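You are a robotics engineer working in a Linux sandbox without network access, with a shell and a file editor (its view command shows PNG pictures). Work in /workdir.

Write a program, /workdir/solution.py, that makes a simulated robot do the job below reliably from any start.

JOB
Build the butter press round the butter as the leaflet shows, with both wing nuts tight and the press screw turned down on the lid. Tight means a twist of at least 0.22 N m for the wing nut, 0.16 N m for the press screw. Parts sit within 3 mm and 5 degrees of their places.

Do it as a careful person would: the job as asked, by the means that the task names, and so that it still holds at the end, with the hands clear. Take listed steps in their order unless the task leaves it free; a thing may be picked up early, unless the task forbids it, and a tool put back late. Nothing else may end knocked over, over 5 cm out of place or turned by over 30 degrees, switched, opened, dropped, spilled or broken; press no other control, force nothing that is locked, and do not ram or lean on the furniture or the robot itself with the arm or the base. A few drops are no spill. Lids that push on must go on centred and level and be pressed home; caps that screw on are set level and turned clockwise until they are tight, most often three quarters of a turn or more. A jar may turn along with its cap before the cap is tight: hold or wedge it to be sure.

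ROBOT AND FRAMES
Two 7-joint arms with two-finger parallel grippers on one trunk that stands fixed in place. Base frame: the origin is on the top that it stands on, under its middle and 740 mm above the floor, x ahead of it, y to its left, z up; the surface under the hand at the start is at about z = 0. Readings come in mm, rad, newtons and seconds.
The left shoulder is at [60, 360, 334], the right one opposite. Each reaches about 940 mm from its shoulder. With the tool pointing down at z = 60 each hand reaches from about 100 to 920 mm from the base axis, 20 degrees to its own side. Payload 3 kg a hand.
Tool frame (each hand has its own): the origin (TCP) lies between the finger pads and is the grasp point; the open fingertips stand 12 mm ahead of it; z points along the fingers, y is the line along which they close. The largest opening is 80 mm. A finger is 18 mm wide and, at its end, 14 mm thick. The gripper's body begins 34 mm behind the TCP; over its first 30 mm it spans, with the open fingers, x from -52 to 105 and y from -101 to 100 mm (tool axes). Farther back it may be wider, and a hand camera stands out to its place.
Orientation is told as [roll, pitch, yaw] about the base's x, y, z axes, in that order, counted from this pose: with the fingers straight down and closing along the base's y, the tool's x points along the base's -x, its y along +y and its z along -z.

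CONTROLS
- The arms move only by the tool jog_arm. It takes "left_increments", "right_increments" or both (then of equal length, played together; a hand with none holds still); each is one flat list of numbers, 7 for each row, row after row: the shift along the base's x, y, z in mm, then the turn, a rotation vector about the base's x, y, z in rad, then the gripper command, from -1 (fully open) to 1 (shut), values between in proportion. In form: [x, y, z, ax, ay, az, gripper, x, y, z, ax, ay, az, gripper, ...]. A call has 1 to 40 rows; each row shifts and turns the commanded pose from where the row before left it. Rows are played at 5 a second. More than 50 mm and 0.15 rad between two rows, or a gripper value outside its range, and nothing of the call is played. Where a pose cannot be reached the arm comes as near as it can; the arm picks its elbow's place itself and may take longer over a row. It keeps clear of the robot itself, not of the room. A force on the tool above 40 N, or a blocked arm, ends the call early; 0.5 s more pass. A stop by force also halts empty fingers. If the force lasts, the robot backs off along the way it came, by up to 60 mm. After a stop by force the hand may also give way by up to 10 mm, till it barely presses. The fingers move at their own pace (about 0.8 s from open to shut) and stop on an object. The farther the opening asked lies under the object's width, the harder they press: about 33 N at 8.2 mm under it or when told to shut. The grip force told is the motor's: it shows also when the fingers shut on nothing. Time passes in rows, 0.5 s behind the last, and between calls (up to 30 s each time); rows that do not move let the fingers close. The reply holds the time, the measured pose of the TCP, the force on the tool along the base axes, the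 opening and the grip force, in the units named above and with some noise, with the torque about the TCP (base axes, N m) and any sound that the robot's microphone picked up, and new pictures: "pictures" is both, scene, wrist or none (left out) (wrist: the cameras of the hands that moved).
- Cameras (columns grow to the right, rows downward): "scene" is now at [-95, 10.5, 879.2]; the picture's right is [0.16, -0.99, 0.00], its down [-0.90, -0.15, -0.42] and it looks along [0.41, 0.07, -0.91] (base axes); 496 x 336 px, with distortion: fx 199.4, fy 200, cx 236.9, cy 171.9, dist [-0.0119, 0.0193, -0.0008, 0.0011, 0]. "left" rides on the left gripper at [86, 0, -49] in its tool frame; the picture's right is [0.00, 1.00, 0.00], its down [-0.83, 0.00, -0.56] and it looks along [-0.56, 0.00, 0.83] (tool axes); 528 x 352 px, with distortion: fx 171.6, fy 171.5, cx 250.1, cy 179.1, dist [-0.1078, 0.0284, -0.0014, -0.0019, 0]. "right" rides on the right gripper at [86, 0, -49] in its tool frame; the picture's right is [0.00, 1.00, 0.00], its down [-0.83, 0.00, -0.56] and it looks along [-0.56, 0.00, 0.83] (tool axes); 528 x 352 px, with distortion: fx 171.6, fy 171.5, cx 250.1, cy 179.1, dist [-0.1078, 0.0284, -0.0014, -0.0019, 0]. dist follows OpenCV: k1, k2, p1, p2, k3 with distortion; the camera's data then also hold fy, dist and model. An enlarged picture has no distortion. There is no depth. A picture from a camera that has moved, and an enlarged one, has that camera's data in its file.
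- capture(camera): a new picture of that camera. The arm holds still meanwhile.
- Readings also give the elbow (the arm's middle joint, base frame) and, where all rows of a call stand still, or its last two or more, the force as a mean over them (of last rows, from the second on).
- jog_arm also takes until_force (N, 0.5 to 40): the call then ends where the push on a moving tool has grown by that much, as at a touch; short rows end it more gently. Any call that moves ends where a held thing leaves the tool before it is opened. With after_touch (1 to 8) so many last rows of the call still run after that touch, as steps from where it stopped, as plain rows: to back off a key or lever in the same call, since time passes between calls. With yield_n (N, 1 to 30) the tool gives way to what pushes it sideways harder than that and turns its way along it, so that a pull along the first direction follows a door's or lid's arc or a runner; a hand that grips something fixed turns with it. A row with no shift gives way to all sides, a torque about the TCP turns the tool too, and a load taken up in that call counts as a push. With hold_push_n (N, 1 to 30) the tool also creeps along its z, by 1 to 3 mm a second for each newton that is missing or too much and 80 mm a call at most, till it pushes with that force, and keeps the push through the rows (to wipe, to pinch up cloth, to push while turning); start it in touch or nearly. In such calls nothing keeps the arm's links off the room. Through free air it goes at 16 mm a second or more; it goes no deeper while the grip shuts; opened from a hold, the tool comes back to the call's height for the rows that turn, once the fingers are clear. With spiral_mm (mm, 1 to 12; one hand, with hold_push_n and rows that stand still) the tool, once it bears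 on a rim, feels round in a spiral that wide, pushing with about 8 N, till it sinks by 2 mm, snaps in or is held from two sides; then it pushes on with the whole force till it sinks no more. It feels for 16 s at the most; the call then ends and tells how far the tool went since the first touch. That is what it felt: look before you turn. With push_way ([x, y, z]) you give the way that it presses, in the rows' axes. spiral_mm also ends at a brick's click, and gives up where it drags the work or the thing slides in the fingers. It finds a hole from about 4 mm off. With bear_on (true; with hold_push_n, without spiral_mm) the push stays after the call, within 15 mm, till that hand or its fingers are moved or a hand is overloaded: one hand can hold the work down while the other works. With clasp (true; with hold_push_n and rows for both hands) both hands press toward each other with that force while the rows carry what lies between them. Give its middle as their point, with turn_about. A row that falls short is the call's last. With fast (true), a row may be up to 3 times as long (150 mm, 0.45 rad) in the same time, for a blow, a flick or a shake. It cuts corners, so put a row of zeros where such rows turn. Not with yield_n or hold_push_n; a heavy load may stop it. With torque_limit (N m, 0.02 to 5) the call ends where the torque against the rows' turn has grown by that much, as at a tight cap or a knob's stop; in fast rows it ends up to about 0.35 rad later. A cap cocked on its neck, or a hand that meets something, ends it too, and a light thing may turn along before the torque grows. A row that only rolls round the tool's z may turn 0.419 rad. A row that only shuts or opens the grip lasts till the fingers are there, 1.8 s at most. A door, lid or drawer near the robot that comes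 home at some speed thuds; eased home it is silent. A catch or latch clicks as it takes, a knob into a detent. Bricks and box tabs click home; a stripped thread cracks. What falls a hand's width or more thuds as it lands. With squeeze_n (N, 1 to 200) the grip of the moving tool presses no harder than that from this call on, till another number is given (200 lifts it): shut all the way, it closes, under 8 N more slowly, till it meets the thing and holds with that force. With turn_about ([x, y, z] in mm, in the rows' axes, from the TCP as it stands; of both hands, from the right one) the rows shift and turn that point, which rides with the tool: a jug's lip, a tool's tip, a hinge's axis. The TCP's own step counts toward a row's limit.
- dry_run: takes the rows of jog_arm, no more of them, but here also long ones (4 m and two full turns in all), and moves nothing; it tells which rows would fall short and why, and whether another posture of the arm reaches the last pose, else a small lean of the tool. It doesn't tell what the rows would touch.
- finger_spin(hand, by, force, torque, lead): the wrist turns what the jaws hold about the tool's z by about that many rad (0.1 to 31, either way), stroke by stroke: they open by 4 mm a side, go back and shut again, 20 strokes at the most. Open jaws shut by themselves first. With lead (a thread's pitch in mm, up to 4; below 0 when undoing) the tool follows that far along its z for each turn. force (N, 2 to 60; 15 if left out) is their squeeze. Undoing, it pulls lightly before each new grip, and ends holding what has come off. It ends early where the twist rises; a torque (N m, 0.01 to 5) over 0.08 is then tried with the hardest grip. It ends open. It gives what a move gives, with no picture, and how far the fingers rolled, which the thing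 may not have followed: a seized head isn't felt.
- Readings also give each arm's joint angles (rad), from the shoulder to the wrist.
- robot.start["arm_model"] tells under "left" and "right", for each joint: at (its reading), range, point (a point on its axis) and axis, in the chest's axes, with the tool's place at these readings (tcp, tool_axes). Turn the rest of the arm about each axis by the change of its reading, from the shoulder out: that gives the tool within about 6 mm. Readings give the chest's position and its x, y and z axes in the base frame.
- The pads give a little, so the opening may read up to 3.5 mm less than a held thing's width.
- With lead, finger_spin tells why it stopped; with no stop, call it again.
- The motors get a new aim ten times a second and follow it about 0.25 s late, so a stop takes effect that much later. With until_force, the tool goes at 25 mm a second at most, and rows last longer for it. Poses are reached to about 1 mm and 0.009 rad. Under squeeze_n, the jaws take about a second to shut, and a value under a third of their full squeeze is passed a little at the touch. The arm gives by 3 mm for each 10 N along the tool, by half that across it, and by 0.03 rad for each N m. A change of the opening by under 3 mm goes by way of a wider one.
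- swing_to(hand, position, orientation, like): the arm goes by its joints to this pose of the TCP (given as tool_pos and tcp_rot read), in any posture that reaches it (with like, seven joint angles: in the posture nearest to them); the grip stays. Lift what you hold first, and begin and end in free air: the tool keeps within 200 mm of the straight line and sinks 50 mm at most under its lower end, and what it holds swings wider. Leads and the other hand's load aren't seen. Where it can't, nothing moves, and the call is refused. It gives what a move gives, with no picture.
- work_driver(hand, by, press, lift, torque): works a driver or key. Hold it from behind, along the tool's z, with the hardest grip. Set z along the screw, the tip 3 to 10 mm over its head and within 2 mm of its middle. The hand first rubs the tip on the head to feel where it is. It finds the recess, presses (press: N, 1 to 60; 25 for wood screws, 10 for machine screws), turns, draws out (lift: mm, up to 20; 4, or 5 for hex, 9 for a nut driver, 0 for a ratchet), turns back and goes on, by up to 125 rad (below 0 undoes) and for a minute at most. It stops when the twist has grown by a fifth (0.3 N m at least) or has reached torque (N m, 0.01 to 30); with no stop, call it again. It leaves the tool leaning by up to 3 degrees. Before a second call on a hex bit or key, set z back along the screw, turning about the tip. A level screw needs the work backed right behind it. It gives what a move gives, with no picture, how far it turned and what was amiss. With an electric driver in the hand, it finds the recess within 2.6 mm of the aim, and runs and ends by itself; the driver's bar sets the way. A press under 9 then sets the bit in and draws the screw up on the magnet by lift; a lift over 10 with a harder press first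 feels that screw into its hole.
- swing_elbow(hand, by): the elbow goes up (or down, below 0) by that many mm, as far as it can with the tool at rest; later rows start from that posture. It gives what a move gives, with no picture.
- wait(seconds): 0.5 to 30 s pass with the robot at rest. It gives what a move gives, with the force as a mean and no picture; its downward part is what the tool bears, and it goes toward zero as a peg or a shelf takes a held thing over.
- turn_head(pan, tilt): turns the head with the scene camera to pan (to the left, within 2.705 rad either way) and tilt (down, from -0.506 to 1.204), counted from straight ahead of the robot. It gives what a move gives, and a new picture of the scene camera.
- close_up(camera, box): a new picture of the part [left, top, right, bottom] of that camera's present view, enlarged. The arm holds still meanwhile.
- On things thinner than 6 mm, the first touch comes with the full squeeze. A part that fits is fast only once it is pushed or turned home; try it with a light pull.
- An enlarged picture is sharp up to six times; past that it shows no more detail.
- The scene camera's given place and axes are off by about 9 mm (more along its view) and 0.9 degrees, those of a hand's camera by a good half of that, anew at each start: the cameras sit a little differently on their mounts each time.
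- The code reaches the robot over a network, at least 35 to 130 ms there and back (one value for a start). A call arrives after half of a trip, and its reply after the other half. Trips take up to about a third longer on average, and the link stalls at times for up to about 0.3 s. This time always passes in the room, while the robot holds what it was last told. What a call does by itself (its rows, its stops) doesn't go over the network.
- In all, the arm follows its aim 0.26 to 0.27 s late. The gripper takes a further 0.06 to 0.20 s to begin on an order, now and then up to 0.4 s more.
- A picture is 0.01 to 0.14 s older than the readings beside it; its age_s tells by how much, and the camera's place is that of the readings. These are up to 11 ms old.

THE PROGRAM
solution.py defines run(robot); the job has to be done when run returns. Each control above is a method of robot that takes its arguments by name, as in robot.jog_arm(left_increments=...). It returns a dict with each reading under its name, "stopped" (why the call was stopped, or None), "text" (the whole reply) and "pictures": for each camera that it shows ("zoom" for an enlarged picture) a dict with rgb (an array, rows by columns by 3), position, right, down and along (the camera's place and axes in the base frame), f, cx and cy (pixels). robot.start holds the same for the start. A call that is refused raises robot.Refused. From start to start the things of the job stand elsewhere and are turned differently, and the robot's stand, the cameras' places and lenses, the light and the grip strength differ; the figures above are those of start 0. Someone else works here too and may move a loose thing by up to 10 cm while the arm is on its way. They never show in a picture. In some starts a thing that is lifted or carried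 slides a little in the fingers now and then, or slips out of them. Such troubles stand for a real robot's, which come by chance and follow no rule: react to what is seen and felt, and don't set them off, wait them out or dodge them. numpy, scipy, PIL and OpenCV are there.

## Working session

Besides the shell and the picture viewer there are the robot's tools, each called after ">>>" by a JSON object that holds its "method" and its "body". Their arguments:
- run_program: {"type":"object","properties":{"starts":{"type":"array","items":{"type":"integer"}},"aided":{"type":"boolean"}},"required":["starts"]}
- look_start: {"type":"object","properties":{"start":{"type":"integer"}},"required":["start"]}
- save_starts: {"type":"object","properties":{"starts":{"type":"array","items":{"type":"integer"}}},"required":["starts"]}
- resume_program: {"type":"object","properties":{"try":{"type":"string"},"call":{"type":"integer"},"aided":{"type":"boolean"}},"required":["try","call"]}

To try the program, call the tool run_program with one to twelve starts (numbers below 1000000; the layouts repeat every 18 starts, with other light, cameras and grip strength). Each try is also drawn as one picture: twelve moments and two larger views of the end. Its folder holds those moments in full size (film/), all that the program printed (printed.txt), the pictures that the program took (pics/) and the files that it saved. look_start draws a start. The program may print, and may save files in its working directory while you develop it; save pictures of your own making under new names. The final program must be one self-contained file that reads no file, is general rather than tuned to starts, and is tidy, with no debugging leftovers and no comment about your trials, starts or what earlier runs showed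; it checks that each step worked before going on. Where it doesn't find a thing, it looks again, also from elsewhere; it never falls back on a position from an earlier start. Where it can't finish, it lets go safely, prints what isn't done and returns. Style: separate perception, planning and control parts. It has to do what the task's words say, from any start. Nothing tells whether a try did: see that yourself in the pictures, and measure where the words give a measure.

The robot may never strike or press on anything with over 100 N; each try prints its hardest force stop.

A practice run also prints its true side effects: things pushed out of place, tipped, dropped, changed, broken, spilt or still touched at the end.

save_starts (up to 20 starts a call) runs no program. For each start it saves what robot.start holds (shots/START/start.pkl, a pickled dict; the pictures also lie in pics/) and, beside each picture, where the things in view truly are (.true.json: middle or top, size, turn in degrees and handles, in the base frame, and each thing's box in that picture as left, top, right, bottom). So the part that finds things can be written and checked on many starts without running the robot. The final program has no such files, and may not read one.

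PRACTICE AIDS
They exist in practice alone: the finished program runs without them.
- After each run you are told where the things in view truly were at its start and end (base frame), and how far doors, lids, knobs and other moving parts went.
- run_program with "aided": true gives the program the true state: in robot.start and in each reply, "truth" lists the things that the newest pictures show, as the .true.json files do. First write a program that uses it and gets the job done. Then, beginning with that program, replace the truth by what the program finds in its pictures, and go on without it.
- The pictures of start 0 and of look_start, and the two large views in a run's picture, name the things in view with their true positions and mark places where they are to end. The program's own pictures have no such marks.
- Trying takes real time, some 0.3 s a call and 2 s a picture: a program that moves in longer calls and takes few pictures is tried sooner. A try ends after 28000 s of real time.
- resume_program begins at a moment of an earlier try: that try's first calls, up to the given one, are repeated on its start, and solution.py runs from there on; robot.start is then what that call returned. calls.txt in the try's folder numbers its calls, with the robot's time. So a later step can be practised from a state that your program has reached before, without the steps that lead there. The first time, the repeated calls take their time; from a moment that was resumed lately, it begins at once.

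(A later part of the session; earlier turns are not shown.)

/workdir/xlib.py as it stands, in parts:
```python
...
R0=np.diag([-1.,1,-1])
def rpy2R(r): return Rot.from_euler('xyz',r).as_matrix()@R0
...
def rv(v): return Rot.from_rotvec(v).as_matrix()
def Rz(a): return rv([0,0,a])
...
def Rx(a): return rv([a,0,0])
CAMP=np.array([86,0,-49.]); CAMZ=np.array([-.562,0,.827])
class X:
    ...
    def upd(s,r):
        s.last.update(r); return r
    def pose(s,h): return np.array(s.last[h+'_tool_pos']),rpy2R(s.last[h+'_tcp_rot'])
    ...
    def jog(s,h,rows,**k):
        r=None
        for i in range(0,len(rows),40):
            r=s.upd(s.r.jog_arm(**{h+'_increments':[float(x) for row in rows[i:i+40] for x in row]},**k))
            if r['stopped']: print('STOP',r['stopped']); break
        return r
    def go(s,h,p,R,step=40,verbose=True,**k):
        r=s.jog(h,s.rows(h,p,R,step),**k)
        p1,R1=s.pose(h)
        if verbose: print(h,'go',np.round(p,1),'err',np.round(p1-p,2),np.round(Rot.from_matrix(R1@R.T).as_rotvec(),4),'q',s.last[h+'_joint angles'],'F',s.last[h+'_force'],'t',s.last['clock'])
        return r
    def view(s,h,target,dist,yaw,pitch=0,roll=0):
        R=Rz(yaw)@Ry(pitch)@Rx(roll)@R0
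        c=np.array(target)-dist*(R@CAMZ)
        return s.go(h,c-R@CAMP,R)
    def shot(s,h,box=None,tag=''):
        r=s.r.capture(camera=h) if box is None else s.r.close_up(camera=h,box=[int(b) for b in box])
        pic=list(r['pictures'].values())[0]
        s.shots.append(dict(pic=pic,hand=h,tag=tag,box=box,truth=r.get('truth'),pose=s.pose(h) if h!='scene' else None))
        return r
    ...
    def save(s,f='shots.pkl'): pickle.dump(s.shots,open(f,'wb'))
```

View /workdir/tmp/a.png

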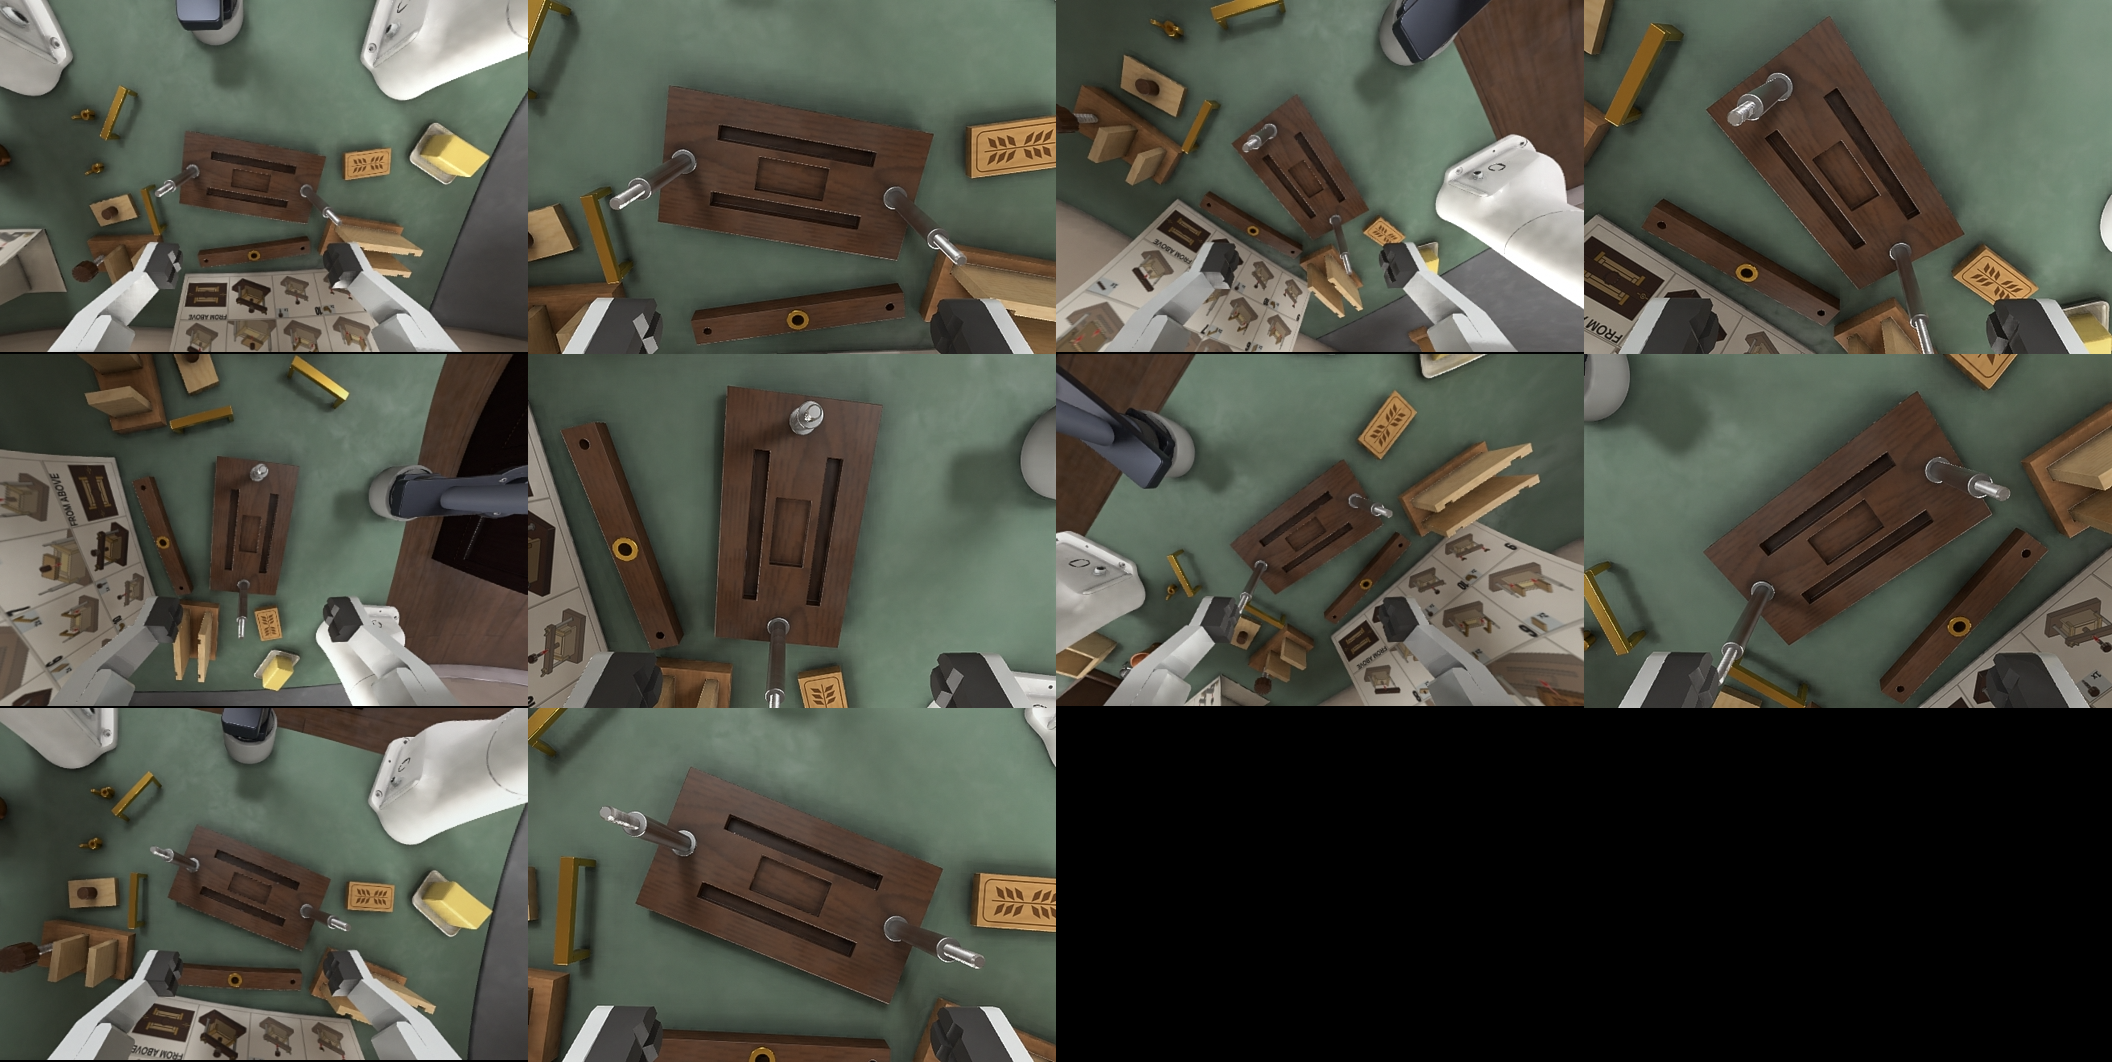

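View /workdir/tmp/b.png

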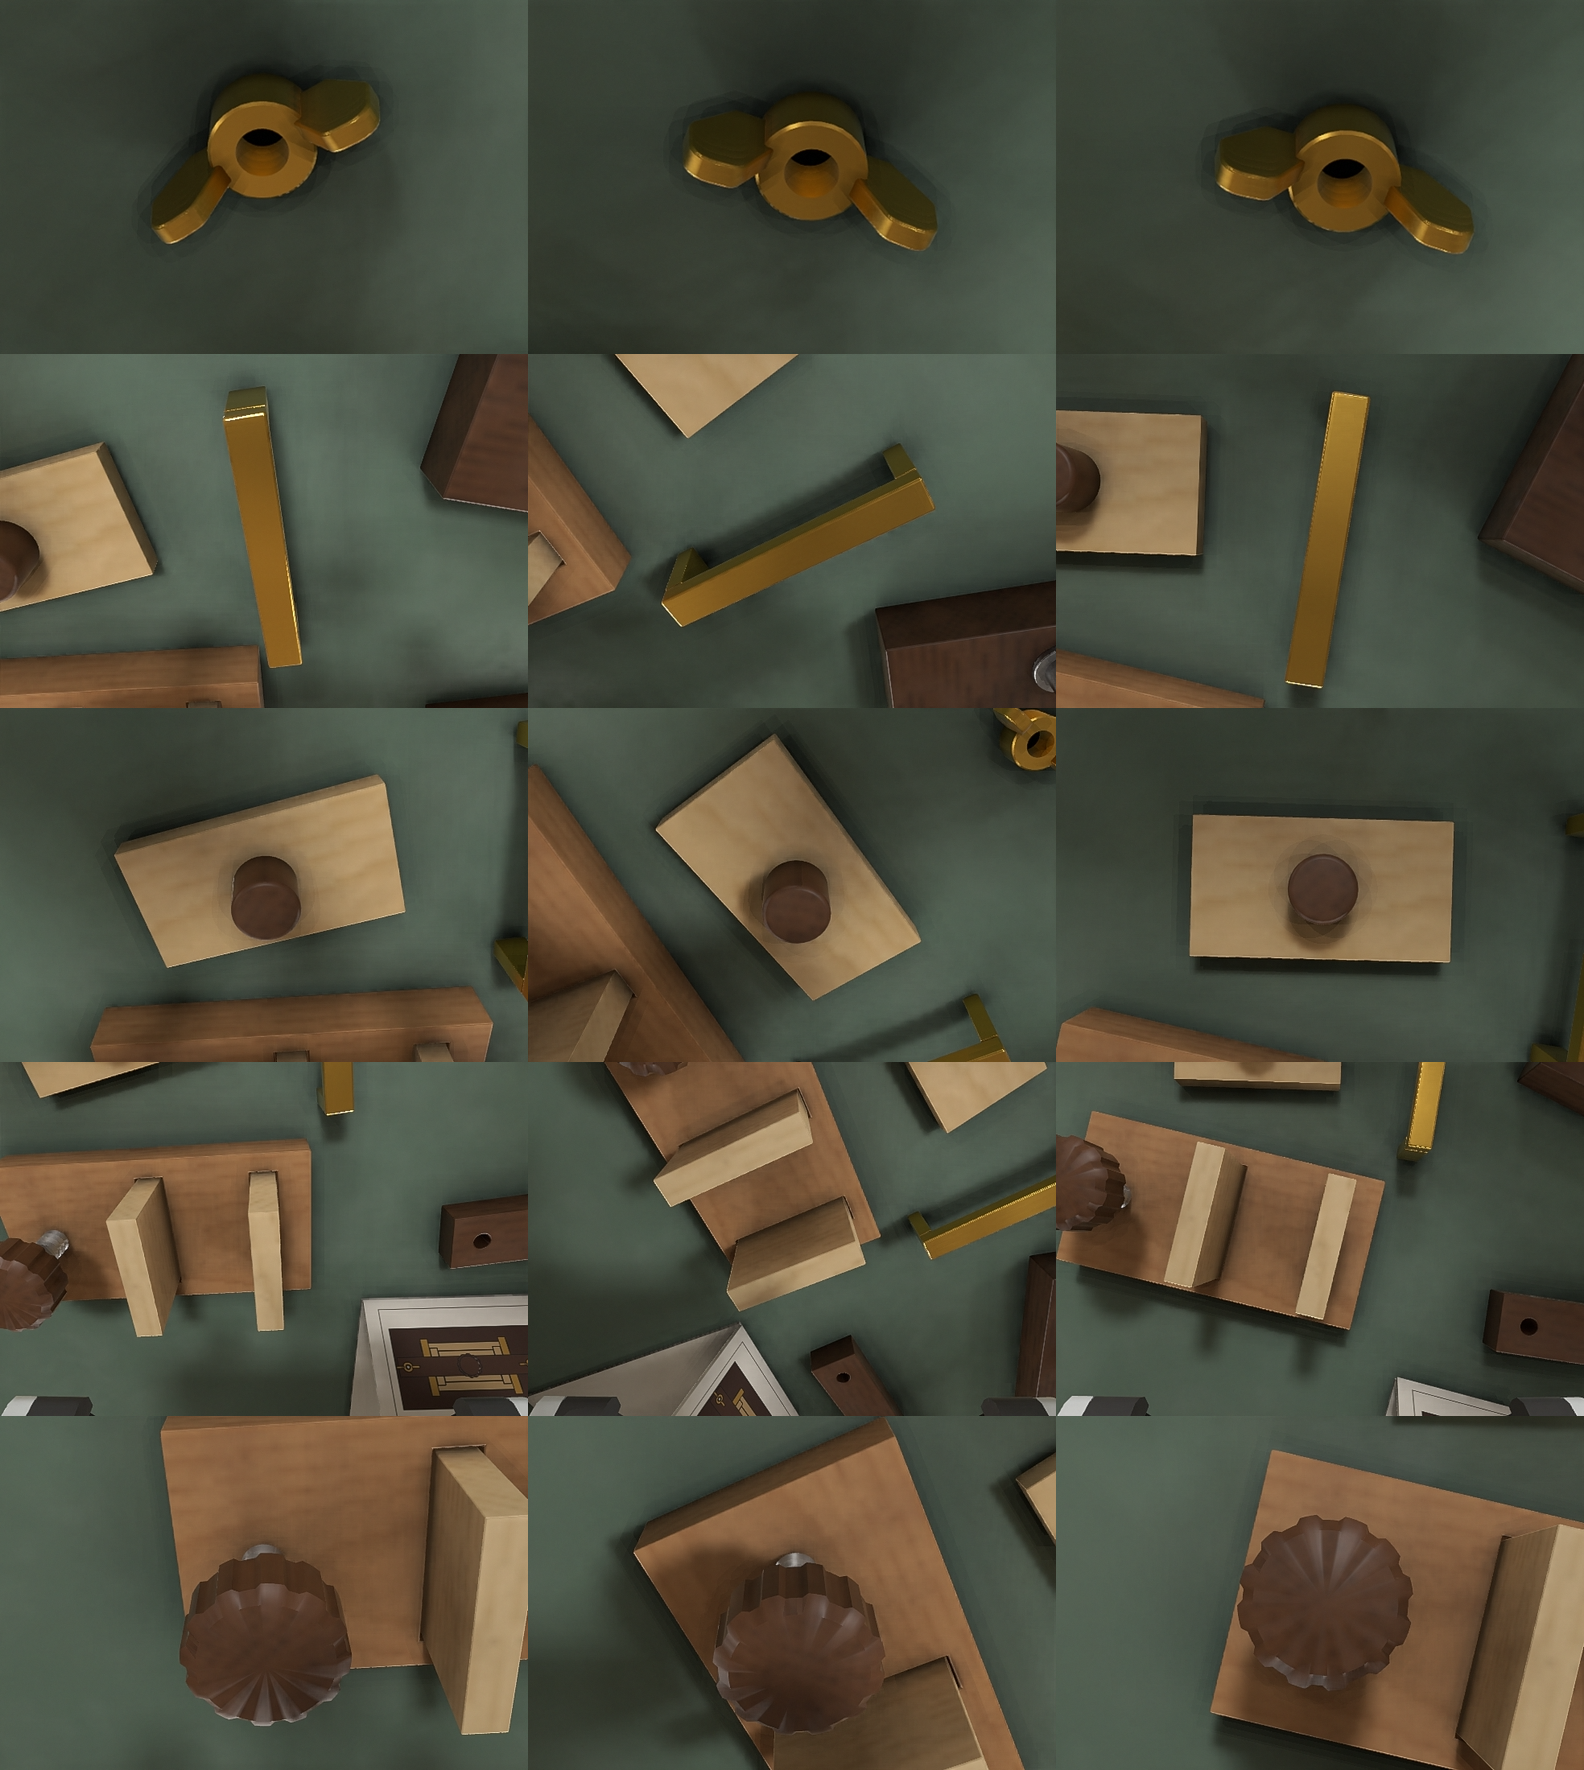

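View /workdir/tmp/c.png

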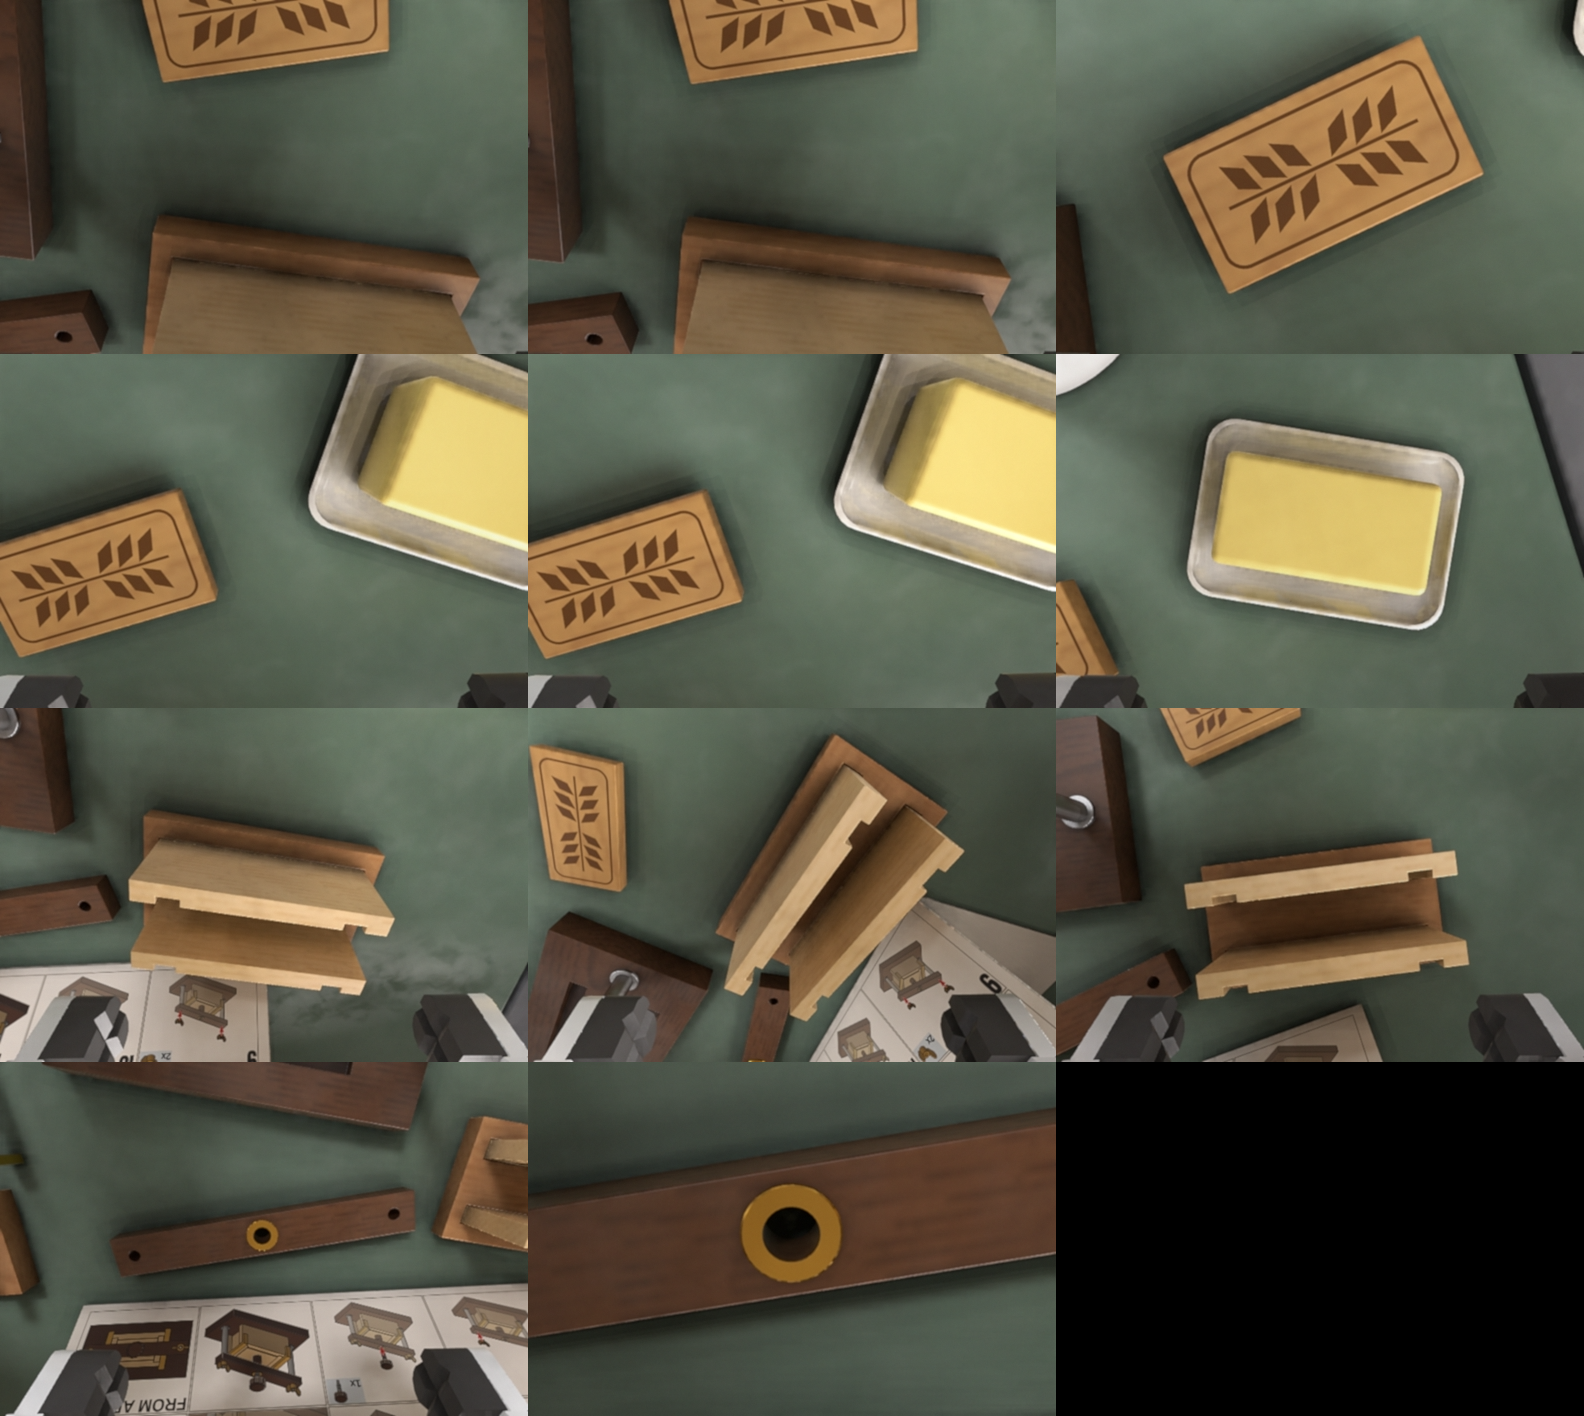

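```bash
cd /workdir; cat > kin.py <<'E'
import numpy as np, pickle, re
from xlib import *
d=pickle.load(open('shots/0/start.pkl','rb'))
class Kin:
    def __init__(s,m,chest):
        s.at=np.array(m['at']); s.lim=np.array(m['range']); s.pt=np.array(m['point'])+chest; s.ax=np.array(m['axis']); s.ax/=np.linalg.norm(s.ax,axis=1)[:,None]
        s.tcp=np.array(m['tcp'])+chest; s.R=np.array(m['tool_axes']).T
    def fk(s,q):
        R=np.eye(3); t=np.zeros(3); P=[];A=[]
        for i in range(7):
            P.append(R@s.pt[i]+t); A.append(R@s.ax[i])
            r=rv(s.ax[i]*(q[i]-s.at[i])); t=t+R@(s.pt[i]-r@s.pt[i]); R=R@r
        return R@s.tcp+t,R@s.R,np.array(P),np.array(A)
K={h:Kin(d['arm_model'][h],np.array(d['chest position'])) for h in ('left','right')}
if __name__=='__main__':
    for l in open('runs/003_start0/printed.txt'):
        m=re.match(r'(left|right) go \[(.*?)\] err \[(.*?)\] \[.*?\] q \[(.*?)\]',l)
        if m:
            p=np.array(m[2].split(),float)+np.array(m[3].split(),float); q=np.array(m[4].split(','),float)
            pp,R,P,A=K[m[1]].fk(q); print(m[1],np.round(pp-p,1),round(np.linalg.norm(P[4]-P[0])),np.round(P[3]),end=' | ')
    for s in range(0,18,4):
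        e=pickle.load(open(f'shots/{s}/start.pkl','rb'))
        print(s,{c:(p['f'],p['cx'],p['cy'],p['dist'],p['rgb'].shape) for c,p in e['pictures'].items()})
        for h in('left','right'):
            p=e['pictures'][h]; R=rpy2R(e[h+'_tcp_rot']); print(np.round(R.T@(p['position']-e[h+'_tool_pos']),1),np.round(R.T@p['along'],3),np.round(R.T@p['right'],3))
E
python3 kin.py
```

```text
right [ 0.1 -0.2 -0.4] 389 [  15. -360.  657.] | right [ 0.2  0.1 -0.4] 391 [  18. -359.  658.] | right [-0.8  0.2 -0.1] 453 [  94. -296.  652.] | right [ 0.1  0.  -0.4] 413 [  53. -318.  658.] | right [-0.3 -0.2  0. ] 454 [  86. -295.  653.] | right [ 0.4 -0.1 -0.1] 412 [  67. -309.  656.] | right [-0.6 -0.   0.2] 534 [ 187. -257.  616.] | right [0.  0.1 0. ] 305 [-102. -392.  616.] | right [ 0.2 -0.3 -0. ] 214 [-167. -125.  330.] | right [ 0.1 -0.4 -0.2] 214 [-179. -139.  356.] | right [ 0.3 -0.5 -0.1] 229 [-162. -123.  367.] | right [-0.1 -0.4  0.1] 332 [ -87. -106.  476.] | right [-0.5 -0.  -0.4] 329 [ -84. -117.  498.] | right [-0.3  0.1 -0.4] 476 [ 76. -74. 490.] | right [ 0.  -0.  -0.1] 289 [ -46. -104.  506.] | right [-0.2  0.1 -0.1] 281 [ -48. -123.  530.] | right [ 0.  -0.3 -0.3] 440 [ 97. -72. 483.] | right [-0.  -0.3 -0. ] 402 [  8. -75. 485.] | right [-0.2 -0.  -0.4] 396 [ 19. -94. 519.] | right [ 0.1 -0.2 -0.3] 563 [166. -79. 463.] | right [-0.6  0.9 -0.5] 380 [ 67. -65. 474.] | right [-0.1 -0.   0.1] 375 [ 70. -83. 506.] | right [ 0.4 -0.7 -0.3] 534 [194. -82. 441.] | right [ 0.2 -0.5 -0.1] 296 [-110. -119.  473.] | left [-0.4 -0.6 -0. ] 326 [-65. 368. 636.] | left [ 0.3 -0.2  0.1] 214 [-130.  100.  391.] | left [-0.2 -0.4 -0.3] 214 [-129.   99.  386.] | left [-0.1 -0.5 -0.2] 315 [ 22.  95. 522.] | left [-0.2  0.   0.1] 214 [-23.  97. 509.] | left [ 0.2 -0.4 -0.1] 214 [-23.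  92. 502.] | left [-0.2  0.3  0.1] 277 [115.  90. 510.] | left [-0.2  0.3 -0.3] 296 [ -1.  82. 495.] | left [-0.1 -0.4 -0.4] 292 [ 15. 120. 551.] | left [-0.7 -0.6 -0.4] 458 [144.  86. 491.] | left [ 0.1  0.2 -0.1] 352 [-20.  76. 474.] | left [-0.   0.5 -0.2] 459 [178. 325. 637.] | 0 {'scene': (199.4, 236.9, 171.9, array([-0.0119,  0.0193, -0.0008,  0.0011,  0.    ]), (336, 496, 3)), 'right': (171.6, 250.1, 179.1, array([-0.1078,  0.0284, -0.0014, -0.0019,  0.    ]), (352, 528, 3)), 'left': (171.6, 250.1, 179.1, array([-0.1078,  0.0284, -0.0014, -0.0019,  0.    ]), (352, 528, 3))}
[ 86.3   0.1 -48.6] [-0.562 -0.001  0.827] [-0.001  1.     0.   ]
[ 85.9   0.5 -49. ] [-0.562 -0.001  0.827] [-0.001  1.     0.   ]
4 {'scene': (224.6, 236.9, 171.9, array([-0.0119,  0.0193, -0.0008,  0.0011,  0.    ]), (336, 496, 3)), 'right': (171.6, 250.1, 179.1, array([-0.1078,  0.0284, -0.0014, -0.0019,  0.    ]), (352, 528, 3)), 'left': (171.6, 250.1, 179.1, array([-0.1078,  0.0284, -0.0014, -0.0019,  0.    ]), (352, 528, 3))}
[ 86.3  -0.3 -48.6] [-0.562  0.001  0.827] [0.002 1.    0.   ]
[ 86.3   0.3 -49. ] [-0.562  0.001  0.827] [0.002 1.    0.   ]
8 {'scene': (215.6, 236.9, 171.9, array([-0.0119,  0.0193, -0.0008,  0.0011,  0.    ]), (336, 496, 3)), 'right': (171.6, 250.1, 179.1, array([-0.1078,  0.0284, -0.0014, -0.0019,  0.    ]), (352, 528, 3)), 'left': (171.6, 250.1, 179.1, array([-0.1078,  0.0284, -0.0014, -0.0019,  0.    ]), (352, 528, 3))}
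[ 86.5   0.1 -48.5] [-0.561  0.002  0.828] [ 0.002  1.    -0.002]
[ 86.6   0.9 -49.2] [-0.561  0.003  0.828] [ 0.002  1.    -0.002]
12 {'scene': (201.4, 236.9, 171.9, array([-0.0119,  0.0193, -0.0008,  0.0011,  0.    ]), (336, 496, 3)), 'right': (171.6, 250.1, 179.1, array([-0.1078,  0.0284, -0.0014, -0.0019,  0.    ]), (352, 528, 3)), 'left': (171.6, 250.1, 179.1, array([-0.1078,  0.0284, -0.0014, -0.0019,  0.    ]), (352, 528, 3))}
[ 86.1   0.2 -48.8] [-0.561  0.     0.828] [ 0.  1. -0.]
[ 85.9  -0.3 -48.9] [-0.562  0.     0.828] [0. 1. 0.]
16 {'scene': (252.2, 236.9, 171.9, array([-0.0119,  0.0193, -0.0008,  0.0011,  0.    ]), (336, 496, 3)), 'right': (171.6, 250.1, 179.1, array([-0.1078,  0.0284, -0.0014, -0.0019,  0.    ]), (352, 528, 3)), 'left': (171.6, 250.1, 179.1, array([-0.1078,  0.0284, -0.0014, -0.0019,  0.    ]), (352, 528, 3))}
[ 86.2  -0.2 -48.4] [-0.563 -0.002  0.827] [-0.001  1.     0.001]
[ 86.5   0.4 -49.2] [-0.563 -0.     0.827] [0.    1.    0.001]
```

```bash
cd /workdir; python3 - <<'E'
import pickle,numpy as np
from xlib import *
S=pickle.load(open('runs/003_start0/shots.pkl','rb'))
for s in S:
    p=s['pic'];t,R=s['pose']
    C=np.array([p['right'],p['down'],p['along']]).T
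    Cn=np.array([[0,1,0],[-.827,0,-.562],[-.562,0,.827]]).T
    print(s['hand'],s['tag'][:6],np.round(t),np.round(R.T@(p['position']-t),1),np.round(p['position']-t-R@CAMP,1),np.round(Rot.from_matrix(C@(R@Cn).T).as_rotvec()*1000,1),p['f'],p['cx'],p['cy'],s['box'] and np.round(s['box']),p['rgb'].shape[:2])
E
```

```text
right board [273.  64. 269.] [ 86.    0.4 -49.3] [0.2 0.4 0.3] [ 0.1 -0.9 -0. ] 171.6 250.1 179.1 None (352, 528)
right board [273.  64. 269.] [ 85.9   0.3 -49.4] [0.3 0.3 0.3] [ 0.6 -1.  -0.1] 315.0 262.4 176.3 [118.  91. 382. 267.] (354, 528)
right board [273.  64. 269.] [ 85.8   0.3 -49.4] [0.4 0.3 0.3] [ 0.9 -1.  -0.2] 670.2 263.7 177.0 [184. 135. 316. 223.] (354, 528)
right board [256.  26. 264.] [ 85.9   0.1 -48.7] [-0.   0.1 -0.3] [ 0.8 -0.3  1.2] 171.6 250.1 179.1 None (352, 528)
right board [256.  26. 264.] [ 85.9  -0.  -48.7] [ 0.1  0.  -0.3] [ 1.  -0.5  2.2] 315.0 262.4 176.3 [118.  91. 382. 267.] (354, 528)
right board [256.  26. 264.] [ 85.9  -0.  -48.7] [ 0.1  0.  -0.3] [ 1.1 -0.5  2.1] 670.2 263.7 177.0 [184. 135. 316. 223.] (354, 528)
right board [288.  35. 267.] [ 85.4  -0.4 -48.9] [ 0.4  0.5 -0.3] [-1.4  2.5  0.1] 171.6 250.1 179.1 None (352, 528)
right board [288.  35. 267.] [ 85.4  -0.5 -48.4] [ 0.5  0.4 -0.8] [-2.5  4.1 -0.8] 315.0 262.4 176.3 [118.  91. 382. 267.] (354, 528)
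right board [288.  35. 267.] [ 85.4  -0.5 -48.5] [ 0.5  0.4 -0.7] [-2.3  4.  -1.5] 670.2 263.7 177.0 [184. 135. 316. 223.] (354, 528)
right board [272.  85. 266.] [ 86.5   0.3 -49.2] [-0.1  0.5  0.3] [-0.   0.5  0.5] 171.6 250.1 179.1 None (352, 528)
right board [272.  85. 266.] [ 86.5   0.3 -49.2] [-0.1  0.5  0.3] [0.1 0.4 1.3] 315.0 262.4 176.3 [118.  91. 382. 267.] (354, 528)
right board [272.  85. 266.] [ 86.5   0.1 -49.2] [-0.2  0.4  0.3] [0.3 0.4 2. ] 670.2 263.7 177.0 [184. 135. 316. 223.] (354, 528)
right board [333.  72. 246.] [ 85.8   0.5 -49.3] [0.2 0.5 0.2] [-1.   0.4 -1.4] 171.6 250.1 179.1 None (352, 528)
right board [333.  72. 246.] [ 85.6   0.4 -49.4] [0.4 0.5 0.1] [-1.3  0.2 -2.1] 315.0 262.4 176.3 [118.  91. 382. 267.] (354, 528)
right board [333.  72. 246.] [ 85.6   0.5 -49.4] [0.4 0.6 0.1] [-1.6  0.  -2.6] 670.2 263.7 177.0 [184. 135. 316. 223.] (354, 528)
right wing n [ 275. -252.  111.] [ 85.9   0.5 -49. ] [0.1 0.5 0. ] [-0.8 -0.2 -0.1] 1017.1 264.1 180.5 [206. 150. 294. 208.] (354, 528)
right wing n [ 275. -254.  105.] [ 85.5  -0.  -49. ] [ 0.3  0.4 -0.1] [ 0.8  0.1 -0.6] 1017.1 264.1 180.5 [206. 150. 294. 208.] (354, 528)
right wing n [ 279. -253.  104.] [ 85.7   0.3 -48.8] [-0.1  0.4 -0.3] [ 0.4 -0.5 -1. ] 1017.1 264.1 180.5 [206. 150. 294. 208.] (354, 528)
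right brass  [ 348. -133.  128.] [ 86.    0.3 -49.1] [0.  0.3 0.1] [ 0.3 -0.5 -0. ] 493.9 263.3 178.3 [162. 120. 338. 238.] (354, 528)
right brass  [ 353. -141.  128.] [ 85.6  -0.  -48.9] [ 0.2  0.4 -0.2] [0.1 0.7 2. ] 493.9 263.3 178.3 [162. 120. 338. 238.] (354, 528)
right brass  [ 398. -121.  119.] [ 85.9   0.1 -49.2] [0.2 0.1 0.1] [-0.5  0.4  0.7] 493.9 263.3 178.3 [162. 120. 338. 238.] (354, 528)
right pressi [ 357. -233.  126.] [ 86.1   0.8 -49.2] [-0.1  0.8  0.2] [-2.5  0.1  1. ] 493.9 263.3 178.3 [162. 120. 338. 238.] (354, 528)
right pressi [ 361. -243.  128.] [ 85.6   0.5 -49.3] [-0.3  0.6  0.2] [-0.2 -0.8 -1. ] 493.9 263.3 178.3 [162. 120. 338. 238.] (354, 528)
right pressi [ 408. -220.  118.] [ 85.8   0.5 -49.2] [0.1 0.6 0. ] [-0.   0.4  0.5] 493.9 263.3 178.3 [162. 120. 338. 238.] (354, 528)
right short  [ 447. -159.  176.] [ 85.9   0.7 -49.5] [0.1 0.7 0.4] [ 0.6  0.2 -3.1] 405.1 264.2 177.9 [144. 109. 356. 249.] (354, 528)
right short  [ 462. -182.  176.] [ 85.3  -0.  -49.2] [0.3 0.6 0.1] [-0.3  0.2 -1.5] 405.1 264.2 177.9 [144. 109. 356. 249.] (354, 528)
right short  [ 512. -146.  170.] [ 85.7   0.3 -49.3] [0.3 0.4 0.1] [1.  0.  0.7] 405.1 264.2 177.9 [144. 109. 356. 249.] (354, 528)
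right press  [ 465. -276.  163.] [ 86.2   0.6 -49. ] [-0.2  0.6 -0. ] [-1.5 -0.9 -0.1] 670.2 263.7 177.0 [184. 135. 316. 223.] (354, 528)
right press  [ 474. -291.  162.] [ 85.4   0.4 -49. ] [-0.2  0.7 -0. ] [ 0.2  1.  -1.8] 670.2 263.7 177.0 [184. 135. 316. 223.] (354, 528)
right press  [ 520. -263.  155.] [ 85.7   0.2 -49.1] [ 0.2  0.3 -0.1] [ 1.4  0.8 -0.7] 670.2 263.7 177.0 [184. 135. 316. 223.] (354, 528)
left patter [292. 298. 180.] [ 86.1   0.  -48.6] [-0.1  0.  -0.4] [-0.9 -0.   0.2] 493.9 263.3 178.3 [162. 120. 338. 238.] (354, 528)
left patter [292. 298. 179.] [ 86.3   0.1 -48.6] [-0.3  0.1 -0.3] [-1.3  0.2 -0.5] 493.9 263.3 178.3 [162. 120. 338. 238.] (354, 528)
left patter [300. 286. 113.] [ 85.9  -0.1 -48.3] [-0.3  0.  -0.6] [-1.1 -2.3  0.8] 493.9 263.3 178.3 [162. 120. 338. 238.] (354, 528)
left butter [261. 375. 127.] [ 86.2   0.1 -48.5] [-0.3  0.1 -0.4] [ 0.7 -0.1 -2.2] 405.1 264.2 177.9 [144. 109. 356. 249.] (354, 528)
left butter [261. 376. 127.] [ 86.1  -0.  -48.8] [-0.1 -0.  -0.2] [-0.6  0.8  0.4] 405.1 264.2 177.9 [144. 109. 356. 249.] (354, 528)
left butter [279. 459. 136.] [ 85.9  -0.3 -48.4] [-0.3 -0.2 -0.6] [ 0.9 -0.2 -1.5] 405.1 264.2 177.9 [144. 109. 356. 249.] (354, 528)
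left long m [380. 324. 190.] [ 86.2   0.3 -48.3] [-0.3  0.3 -0.7] [-1.7  0.9 -2.2] 315.0 262.4 176.3 [118.  91. 382. 267.] (354, 528)
left long m [400. 353. 188.] [ 86.1  -0.4 -48.5] [-0.5  0.  -0.5] [-0.6 -0.3  1.5] 315.0 262.4 176.3 [118.  91. 382. 267.] (354, 528)
left long m [451. 312. 186.] [ 86.4  -0.4 -48.1] [-0.9 -0.2 -0.5] [ 0.4 -1.9 -1.5] 315.0 262.4 176.3 [118.  91. 382. 267.] (354, 528)
left crossb [450.  75. 208.] [ 86.1   0.2 -48.5] [-0.3  0.2 -0.5] [-0.5 -0.4 -0.9] 315.0 262.4 176.3 [118.  91. 382. 267.] (354, 528)
left crossb [450.  75. 208.] [ 86.1   0.2 -48.5] [-0.3  0.2 -0.5] [-0.4 -0.4 -0.9] 1017.1 264.1 180.5 [206. 150. 294. 208.] (354, 528)
```

```bash
cd /workdir; cat >> xlib.py <<'E'
def still(x,h,n=2,**k): return x.jog(h,[[0,0,0,0,0,0,x.g[h]]]*n,**k)
def width2g(w): return 1-2*w/80
def grip(x,h,w,**k):
    x.g[h]=width2g(w); return still(x,h,1,**k)
def yawR(deg):
    a=(deg+90)%180-90
    return Rz(np.radians(a))@R0
E
cat > e2.py <<'E'
def run(robot):
    x=X(robot); T=robot.start['truth']
    def th(n): return [t for t in T if t['name']==n]
    h='right'; o='left'
    x.go(h,[380,-200,330],R0); x.go(o,[400,330,330],R0)
    # small-move accuracy
    for d in (0,0,0.5,0.5,1,1,2,2,5,5,-5,-5,-1,-1,-.3,-.3):
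        p0,Ra=x.pose(h); r=x.jog(h,[[d,0,0,0,0,0,-1]]); p1,Rb=x.pose(h)
        r=x.upd(robot.wait(seconds=.5)); p2,Rc=x.pose(h)
        print('step',d,np.round(p1-p0,2),np.round(p2-p0,2),x.last['right_tcp_rot'],np.round(p2,1))
    S=np.array([360,0,290.])
    x.go(h,S,R0)
    x.view(o,S+[0,0,50],290,-1.57,-.97); still(x,o); x.zoom(o,1.6,'grip_open')
    x.go(h,S,Rz(.785)@R0); x.zoom(o,1.6,'grip_open'); x.shots[-1]['other']=x.pose(h)
    x.go(h,S,Rz(1.57)@R0); x.zoom(o,1.6,'grip_open'); x.shots[-1]['other']=x.pose(h)
    x.go(h,S,Rz(-1.57)@R0); x.zoom(o,1.6,'grip_open'); x.shots[-1]['other']=x.pose(h)
    grip(x,h,13); x.zoom(o,1.6,'grip_13'); x.shots[-1]['other']=x.pose(h)
    x.zoom(o,4,'grip_13',(250,150)); x.shots[-1]['other']=x.pose(h)
    x.go(h,S,R0); x.zoom(o,1.6,'grip_13'); x.shots[-1]['other']=x.pose(h)
    x.zoom(o,4,'grip_13',(250,150)); x.shots[-1]['other']=x.pose(h)
    x.shot(h,tag='own13'); grip(x,h,0); x.shot(h,tag='own0'); print(x.last['right_grip_width'],x.last['right_gripper_force'])
    for n,i,z,w,dy,zoom in (('brass clamp',0,34,13,-90,3),('pressing lid',0,30,24,0,3),('short mould end',0,66,13,90,3),('press screw',0,74,42,0,3),('crossbar',0,16,34,0,1.2)):
        t=th(n)[i]; c=np.array(t['centre']); c[2]=z
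        R=yawR(t['yaw']+dy)
        if n=='crossbar': R=Rz(np.radians(t['yaw']+180))@R0
        grip(x,h,w+22)
        x.go(h,[c[0],c[1],290],R); x.go(h,c+[0,0,40],R); x.go(h,c,R,step=10,until_force=5)
        grip(x,h,0); print(n,x.last['right_grip_width'],x.last['right_gripper_force'],x.last['right_force'])
        c,R=x.pose(h)
        x.go(h,c+[0,0,30],R,step=8); x.go(h,[c[0],c[1],290],R); r=still(x,h,4); print(r['right_force'],r['right_ft_torque'])
        x.shot(h,tag=n+' held')
        for a,roll in ((0,0),(1.57,0),(0.8,.6)):
            x.go(h,S+[0,0,60],Rx(roll)@Rz(a)@R0); still(x,h); x.zoom(o,zoom*1.3,n,(250,160)); x.shots[-1]['other']=x.pose(h)
        x.go(h,[c[0],c[1],290],R); x.go(h,c+[0,0,25],R);x.go(h,c+[0,0,25],R); x.go(h,c+[0,0,-2],R,step=5,until_force=5)
        grip(x,h,w+22); x.go(h,[c[0],c[1],290],R)
        x.save()
    x.save()
E
cat xlib.py e2.py > solution.py
```

```text
(no output)
```

>>> {"method": "run_program", "body": {"starts": [0], "aided": true}}

```text
start 0: the program ran to its end; ended at 186 s after 173 calls; force stops 0; side effects: none; picture: runs/004_start0/film.png
truly, at the start (base frame, mm): press board middle [291.0, 64.0, 79.0], turned -100.0 degrees; pattern plate middle [258.0, 298.0, 9.0], turned -82.0 degrees; butter block middle [237.0, 472.0, 24.0], turned -117.0 degrees; long mould side middle [409.0, 325.0, 45.0], turned -100.0 degrees; short mould end middle [471.0, -159.0, 40.0], turned -86.0 degrees; brass clamp middle [357.0, -133.0, 18.0], turned -82.0 degrees; long mould side middle [460.0, 316.0, 45.0], turned -100.0 degrees; short mould end middle [475.0, -218.0, 40.0], turned -86.0 degrees; brass clamp middle [169.0, -180.0, 18.0], turned -121.0 degrees; pressing lid middle [366.0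, -233.0, 17.0], turned -74.0 degrees; crossbar middle [463.0, 74.0, 11.0], turned -81.0 degrees; wing nut middle [272.0, -255.0, 11.0], turned -57.0 degrees; wing nut middle [167.0, -255.0, 11.0], turned -70.0 degrees; press screw middle [479.0, -276.0, 44.0], turned -86.0 degrees; leaflet middle [621.0, 122.0, 133.0], turned -87.0 degrees; holding block middle [475.0, -218.0, 12.0], turned -86.0 degrees
truly, at the end (base frame, mm): press board middle [291.0, 64.0, 79.0], turned -100.0 degrees; pattern plate middle [258.0, 298.0, 9.0], turned -82.0 degrees; butter block middle [237.0, 472.0, 24.0], turned -117.0 degrees; long mould side middle [409.0, 325.0, 45.0], turned -100.0 degrees; short mould end middle [471.0, -159.0, 40.0], turned -86.0 degrees; brass clamp middle [357.0, -133.0, 18.0], turned -82.0 degrees; long mould side middle [460.0, 316.0, 45.0], turned -100.0 degrees; short mould end middle [475.0, -218.0, 40.0], turned -86.0 degrees; brass clamp middle [169.0, -180.0, 18.0], turned -121.0 degrees; pressing lid middle [366.0, -233.0, 17.0], turned -74.0 degrees; crossbar middle [466.0, 74.0, 11.0], turned -82.0 degrees; wing nut middle [272.0, -255.0, 11.0], turned -57.0 degrees; wing nut middle [167.0, -255.0, 11.0], turned -70.0 degrees; press screw middle [479.0, -276.0, 44.0], turned -86.0 degrees; leaflet middle [622.0, 122.0, 133.0], turned -87.0 degrees; grooved block middle [435.0, 320.0, 9.0], turned -100.0 degrees
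-1.1  0.8  0.6] [-0.0043  0.0013  0.0001] q [2.74, -0.831, -1.627, 1.895, -0.867, 1.318, -0.349] F [0.0, 0.7, 1.2] t 153.8
right go [463.  74.  56.] err [-0.2 -0.2 -1. ] [-0.0005  0.003   0.0021] q [2.857, -1.274, -1.904, 1.936, -1.389, 1.164, -0.166] F [0.1, -0.1, 0.0] t 155.6
STOP stopped in row 4 (right hand): the force on the tool changed by as much as was asked; the commanded pose now lies on the row's line, as far along as the tool got
right go [463.  74.  16.] err [ 0.4  0.3 10.1] [ 0.0031 -0.0066  0.0001] q [2.857, -1.374, -1.908, 1.915, -1.496, 1.189, -0.145] F [-0.4, -0.3, 0.4] t 157.8
crossbar 34.1 33.3 [1.0, 0.8, 0.2]
STOP stopped in row 4 (right hand): the held thing left the tool; the commanded pose is now the measured one
right go [463.2  74.3  55.8] err [-0.1 -0.2  0.3] [0.002  0.0003 0.    ] q [2.834, -1.335, -1.861, 1.937, -1.452, 1.218, -0.152] F [0.0, 0.1, 0.3] t 161.7
right go [463.2  74.3 290. ] err [0.3 0.6 0.5] [0.0017 0.0023 0.    ] q [2.749, -1.122, -1.473, 1.873, -1.119, 1.522, -0.237] F [-0.1, -0.6, 0.6] t 163.4
[0.2, 0.5, -0.2] [0.02, 0.03, -0.01]
right go [360.   0. 350.] err [-0.6 -1.3 -0.9] [ 0.002 -0.    -0.002] q [2.302, -0.859, -1.162, 2.246, -0.785, 1.395, 1.491] F [0.0, 0.4, -0.6] t 168.1
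right go [360.   0. 350.] err [-0.4 -0.1  0.8] [ 0.003  0.003 -0.001] q [2.468, -1.159, -1.157, 2.208, -0.995, 1.625, 0.07] F [0.6, 0.2, -0.4] t 172.2
right go [360.   0. 350.] err [-0.3 -0.2  0.3] [-0.0012  0.0017  0.0007] q [2.155, -1.396, -1.208, 2.532, -1.185, 1.03, 0.792] F [-0.6, 0.4, 1.1] t 175.2
right go [463.2  74.3 290. ] err [-1.2 -0.1  0.5] [0.002  0.0003 0.005 ] q [2.751, -1.168, -1.447, 1.876, -1.155, 1.557, -0.223] F [0.7, 0.7, 0.7] t 178.6
right go [463.2  74.3  50.8] err [0.7 0.3 0.5] [-0.0015 -0.0033 -0.001 ] q [2.831, -1.377, -1.845, 1.93, -1.491, 1.25, -0.145] F [-0.3, 0.7, 0.2] t 180.4
right go [463.2  74.3  50.8] err [0.2 0.  0.2] [-0.0015 -0.0033 -0.001 ] q [2.829, -1.377, -1.845, 1.934, -1.492, 1.248, -0.141] F [0.1, -0.8, 0.6] t 181.3
STOP stopped in row 6 (right hand): the force on the tool changed by as much as was asked; the commanded pose now lies on the row's line, as far along as the tool got
right go [463.2  74.3  23.8] err [ 0.9 -0.2 10.3] [-0.0015 -0.0033 -0.001 ] q [2.841, -1.393, -1.876, 1.92, -1.513, 1.227, -0.141] F [-0.4, -0.2, 0.5] t 183.0
right go [463.2  74.3 290. ] err [ 0.8 -0.3  0. ] [-0.0006  0.004  -0.002 ] q [2.754, -1.161, -1.454, 1.869, -1.148, 1.553, -0.225] F [0.1, -0.6, 0.3] t 186.2
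```

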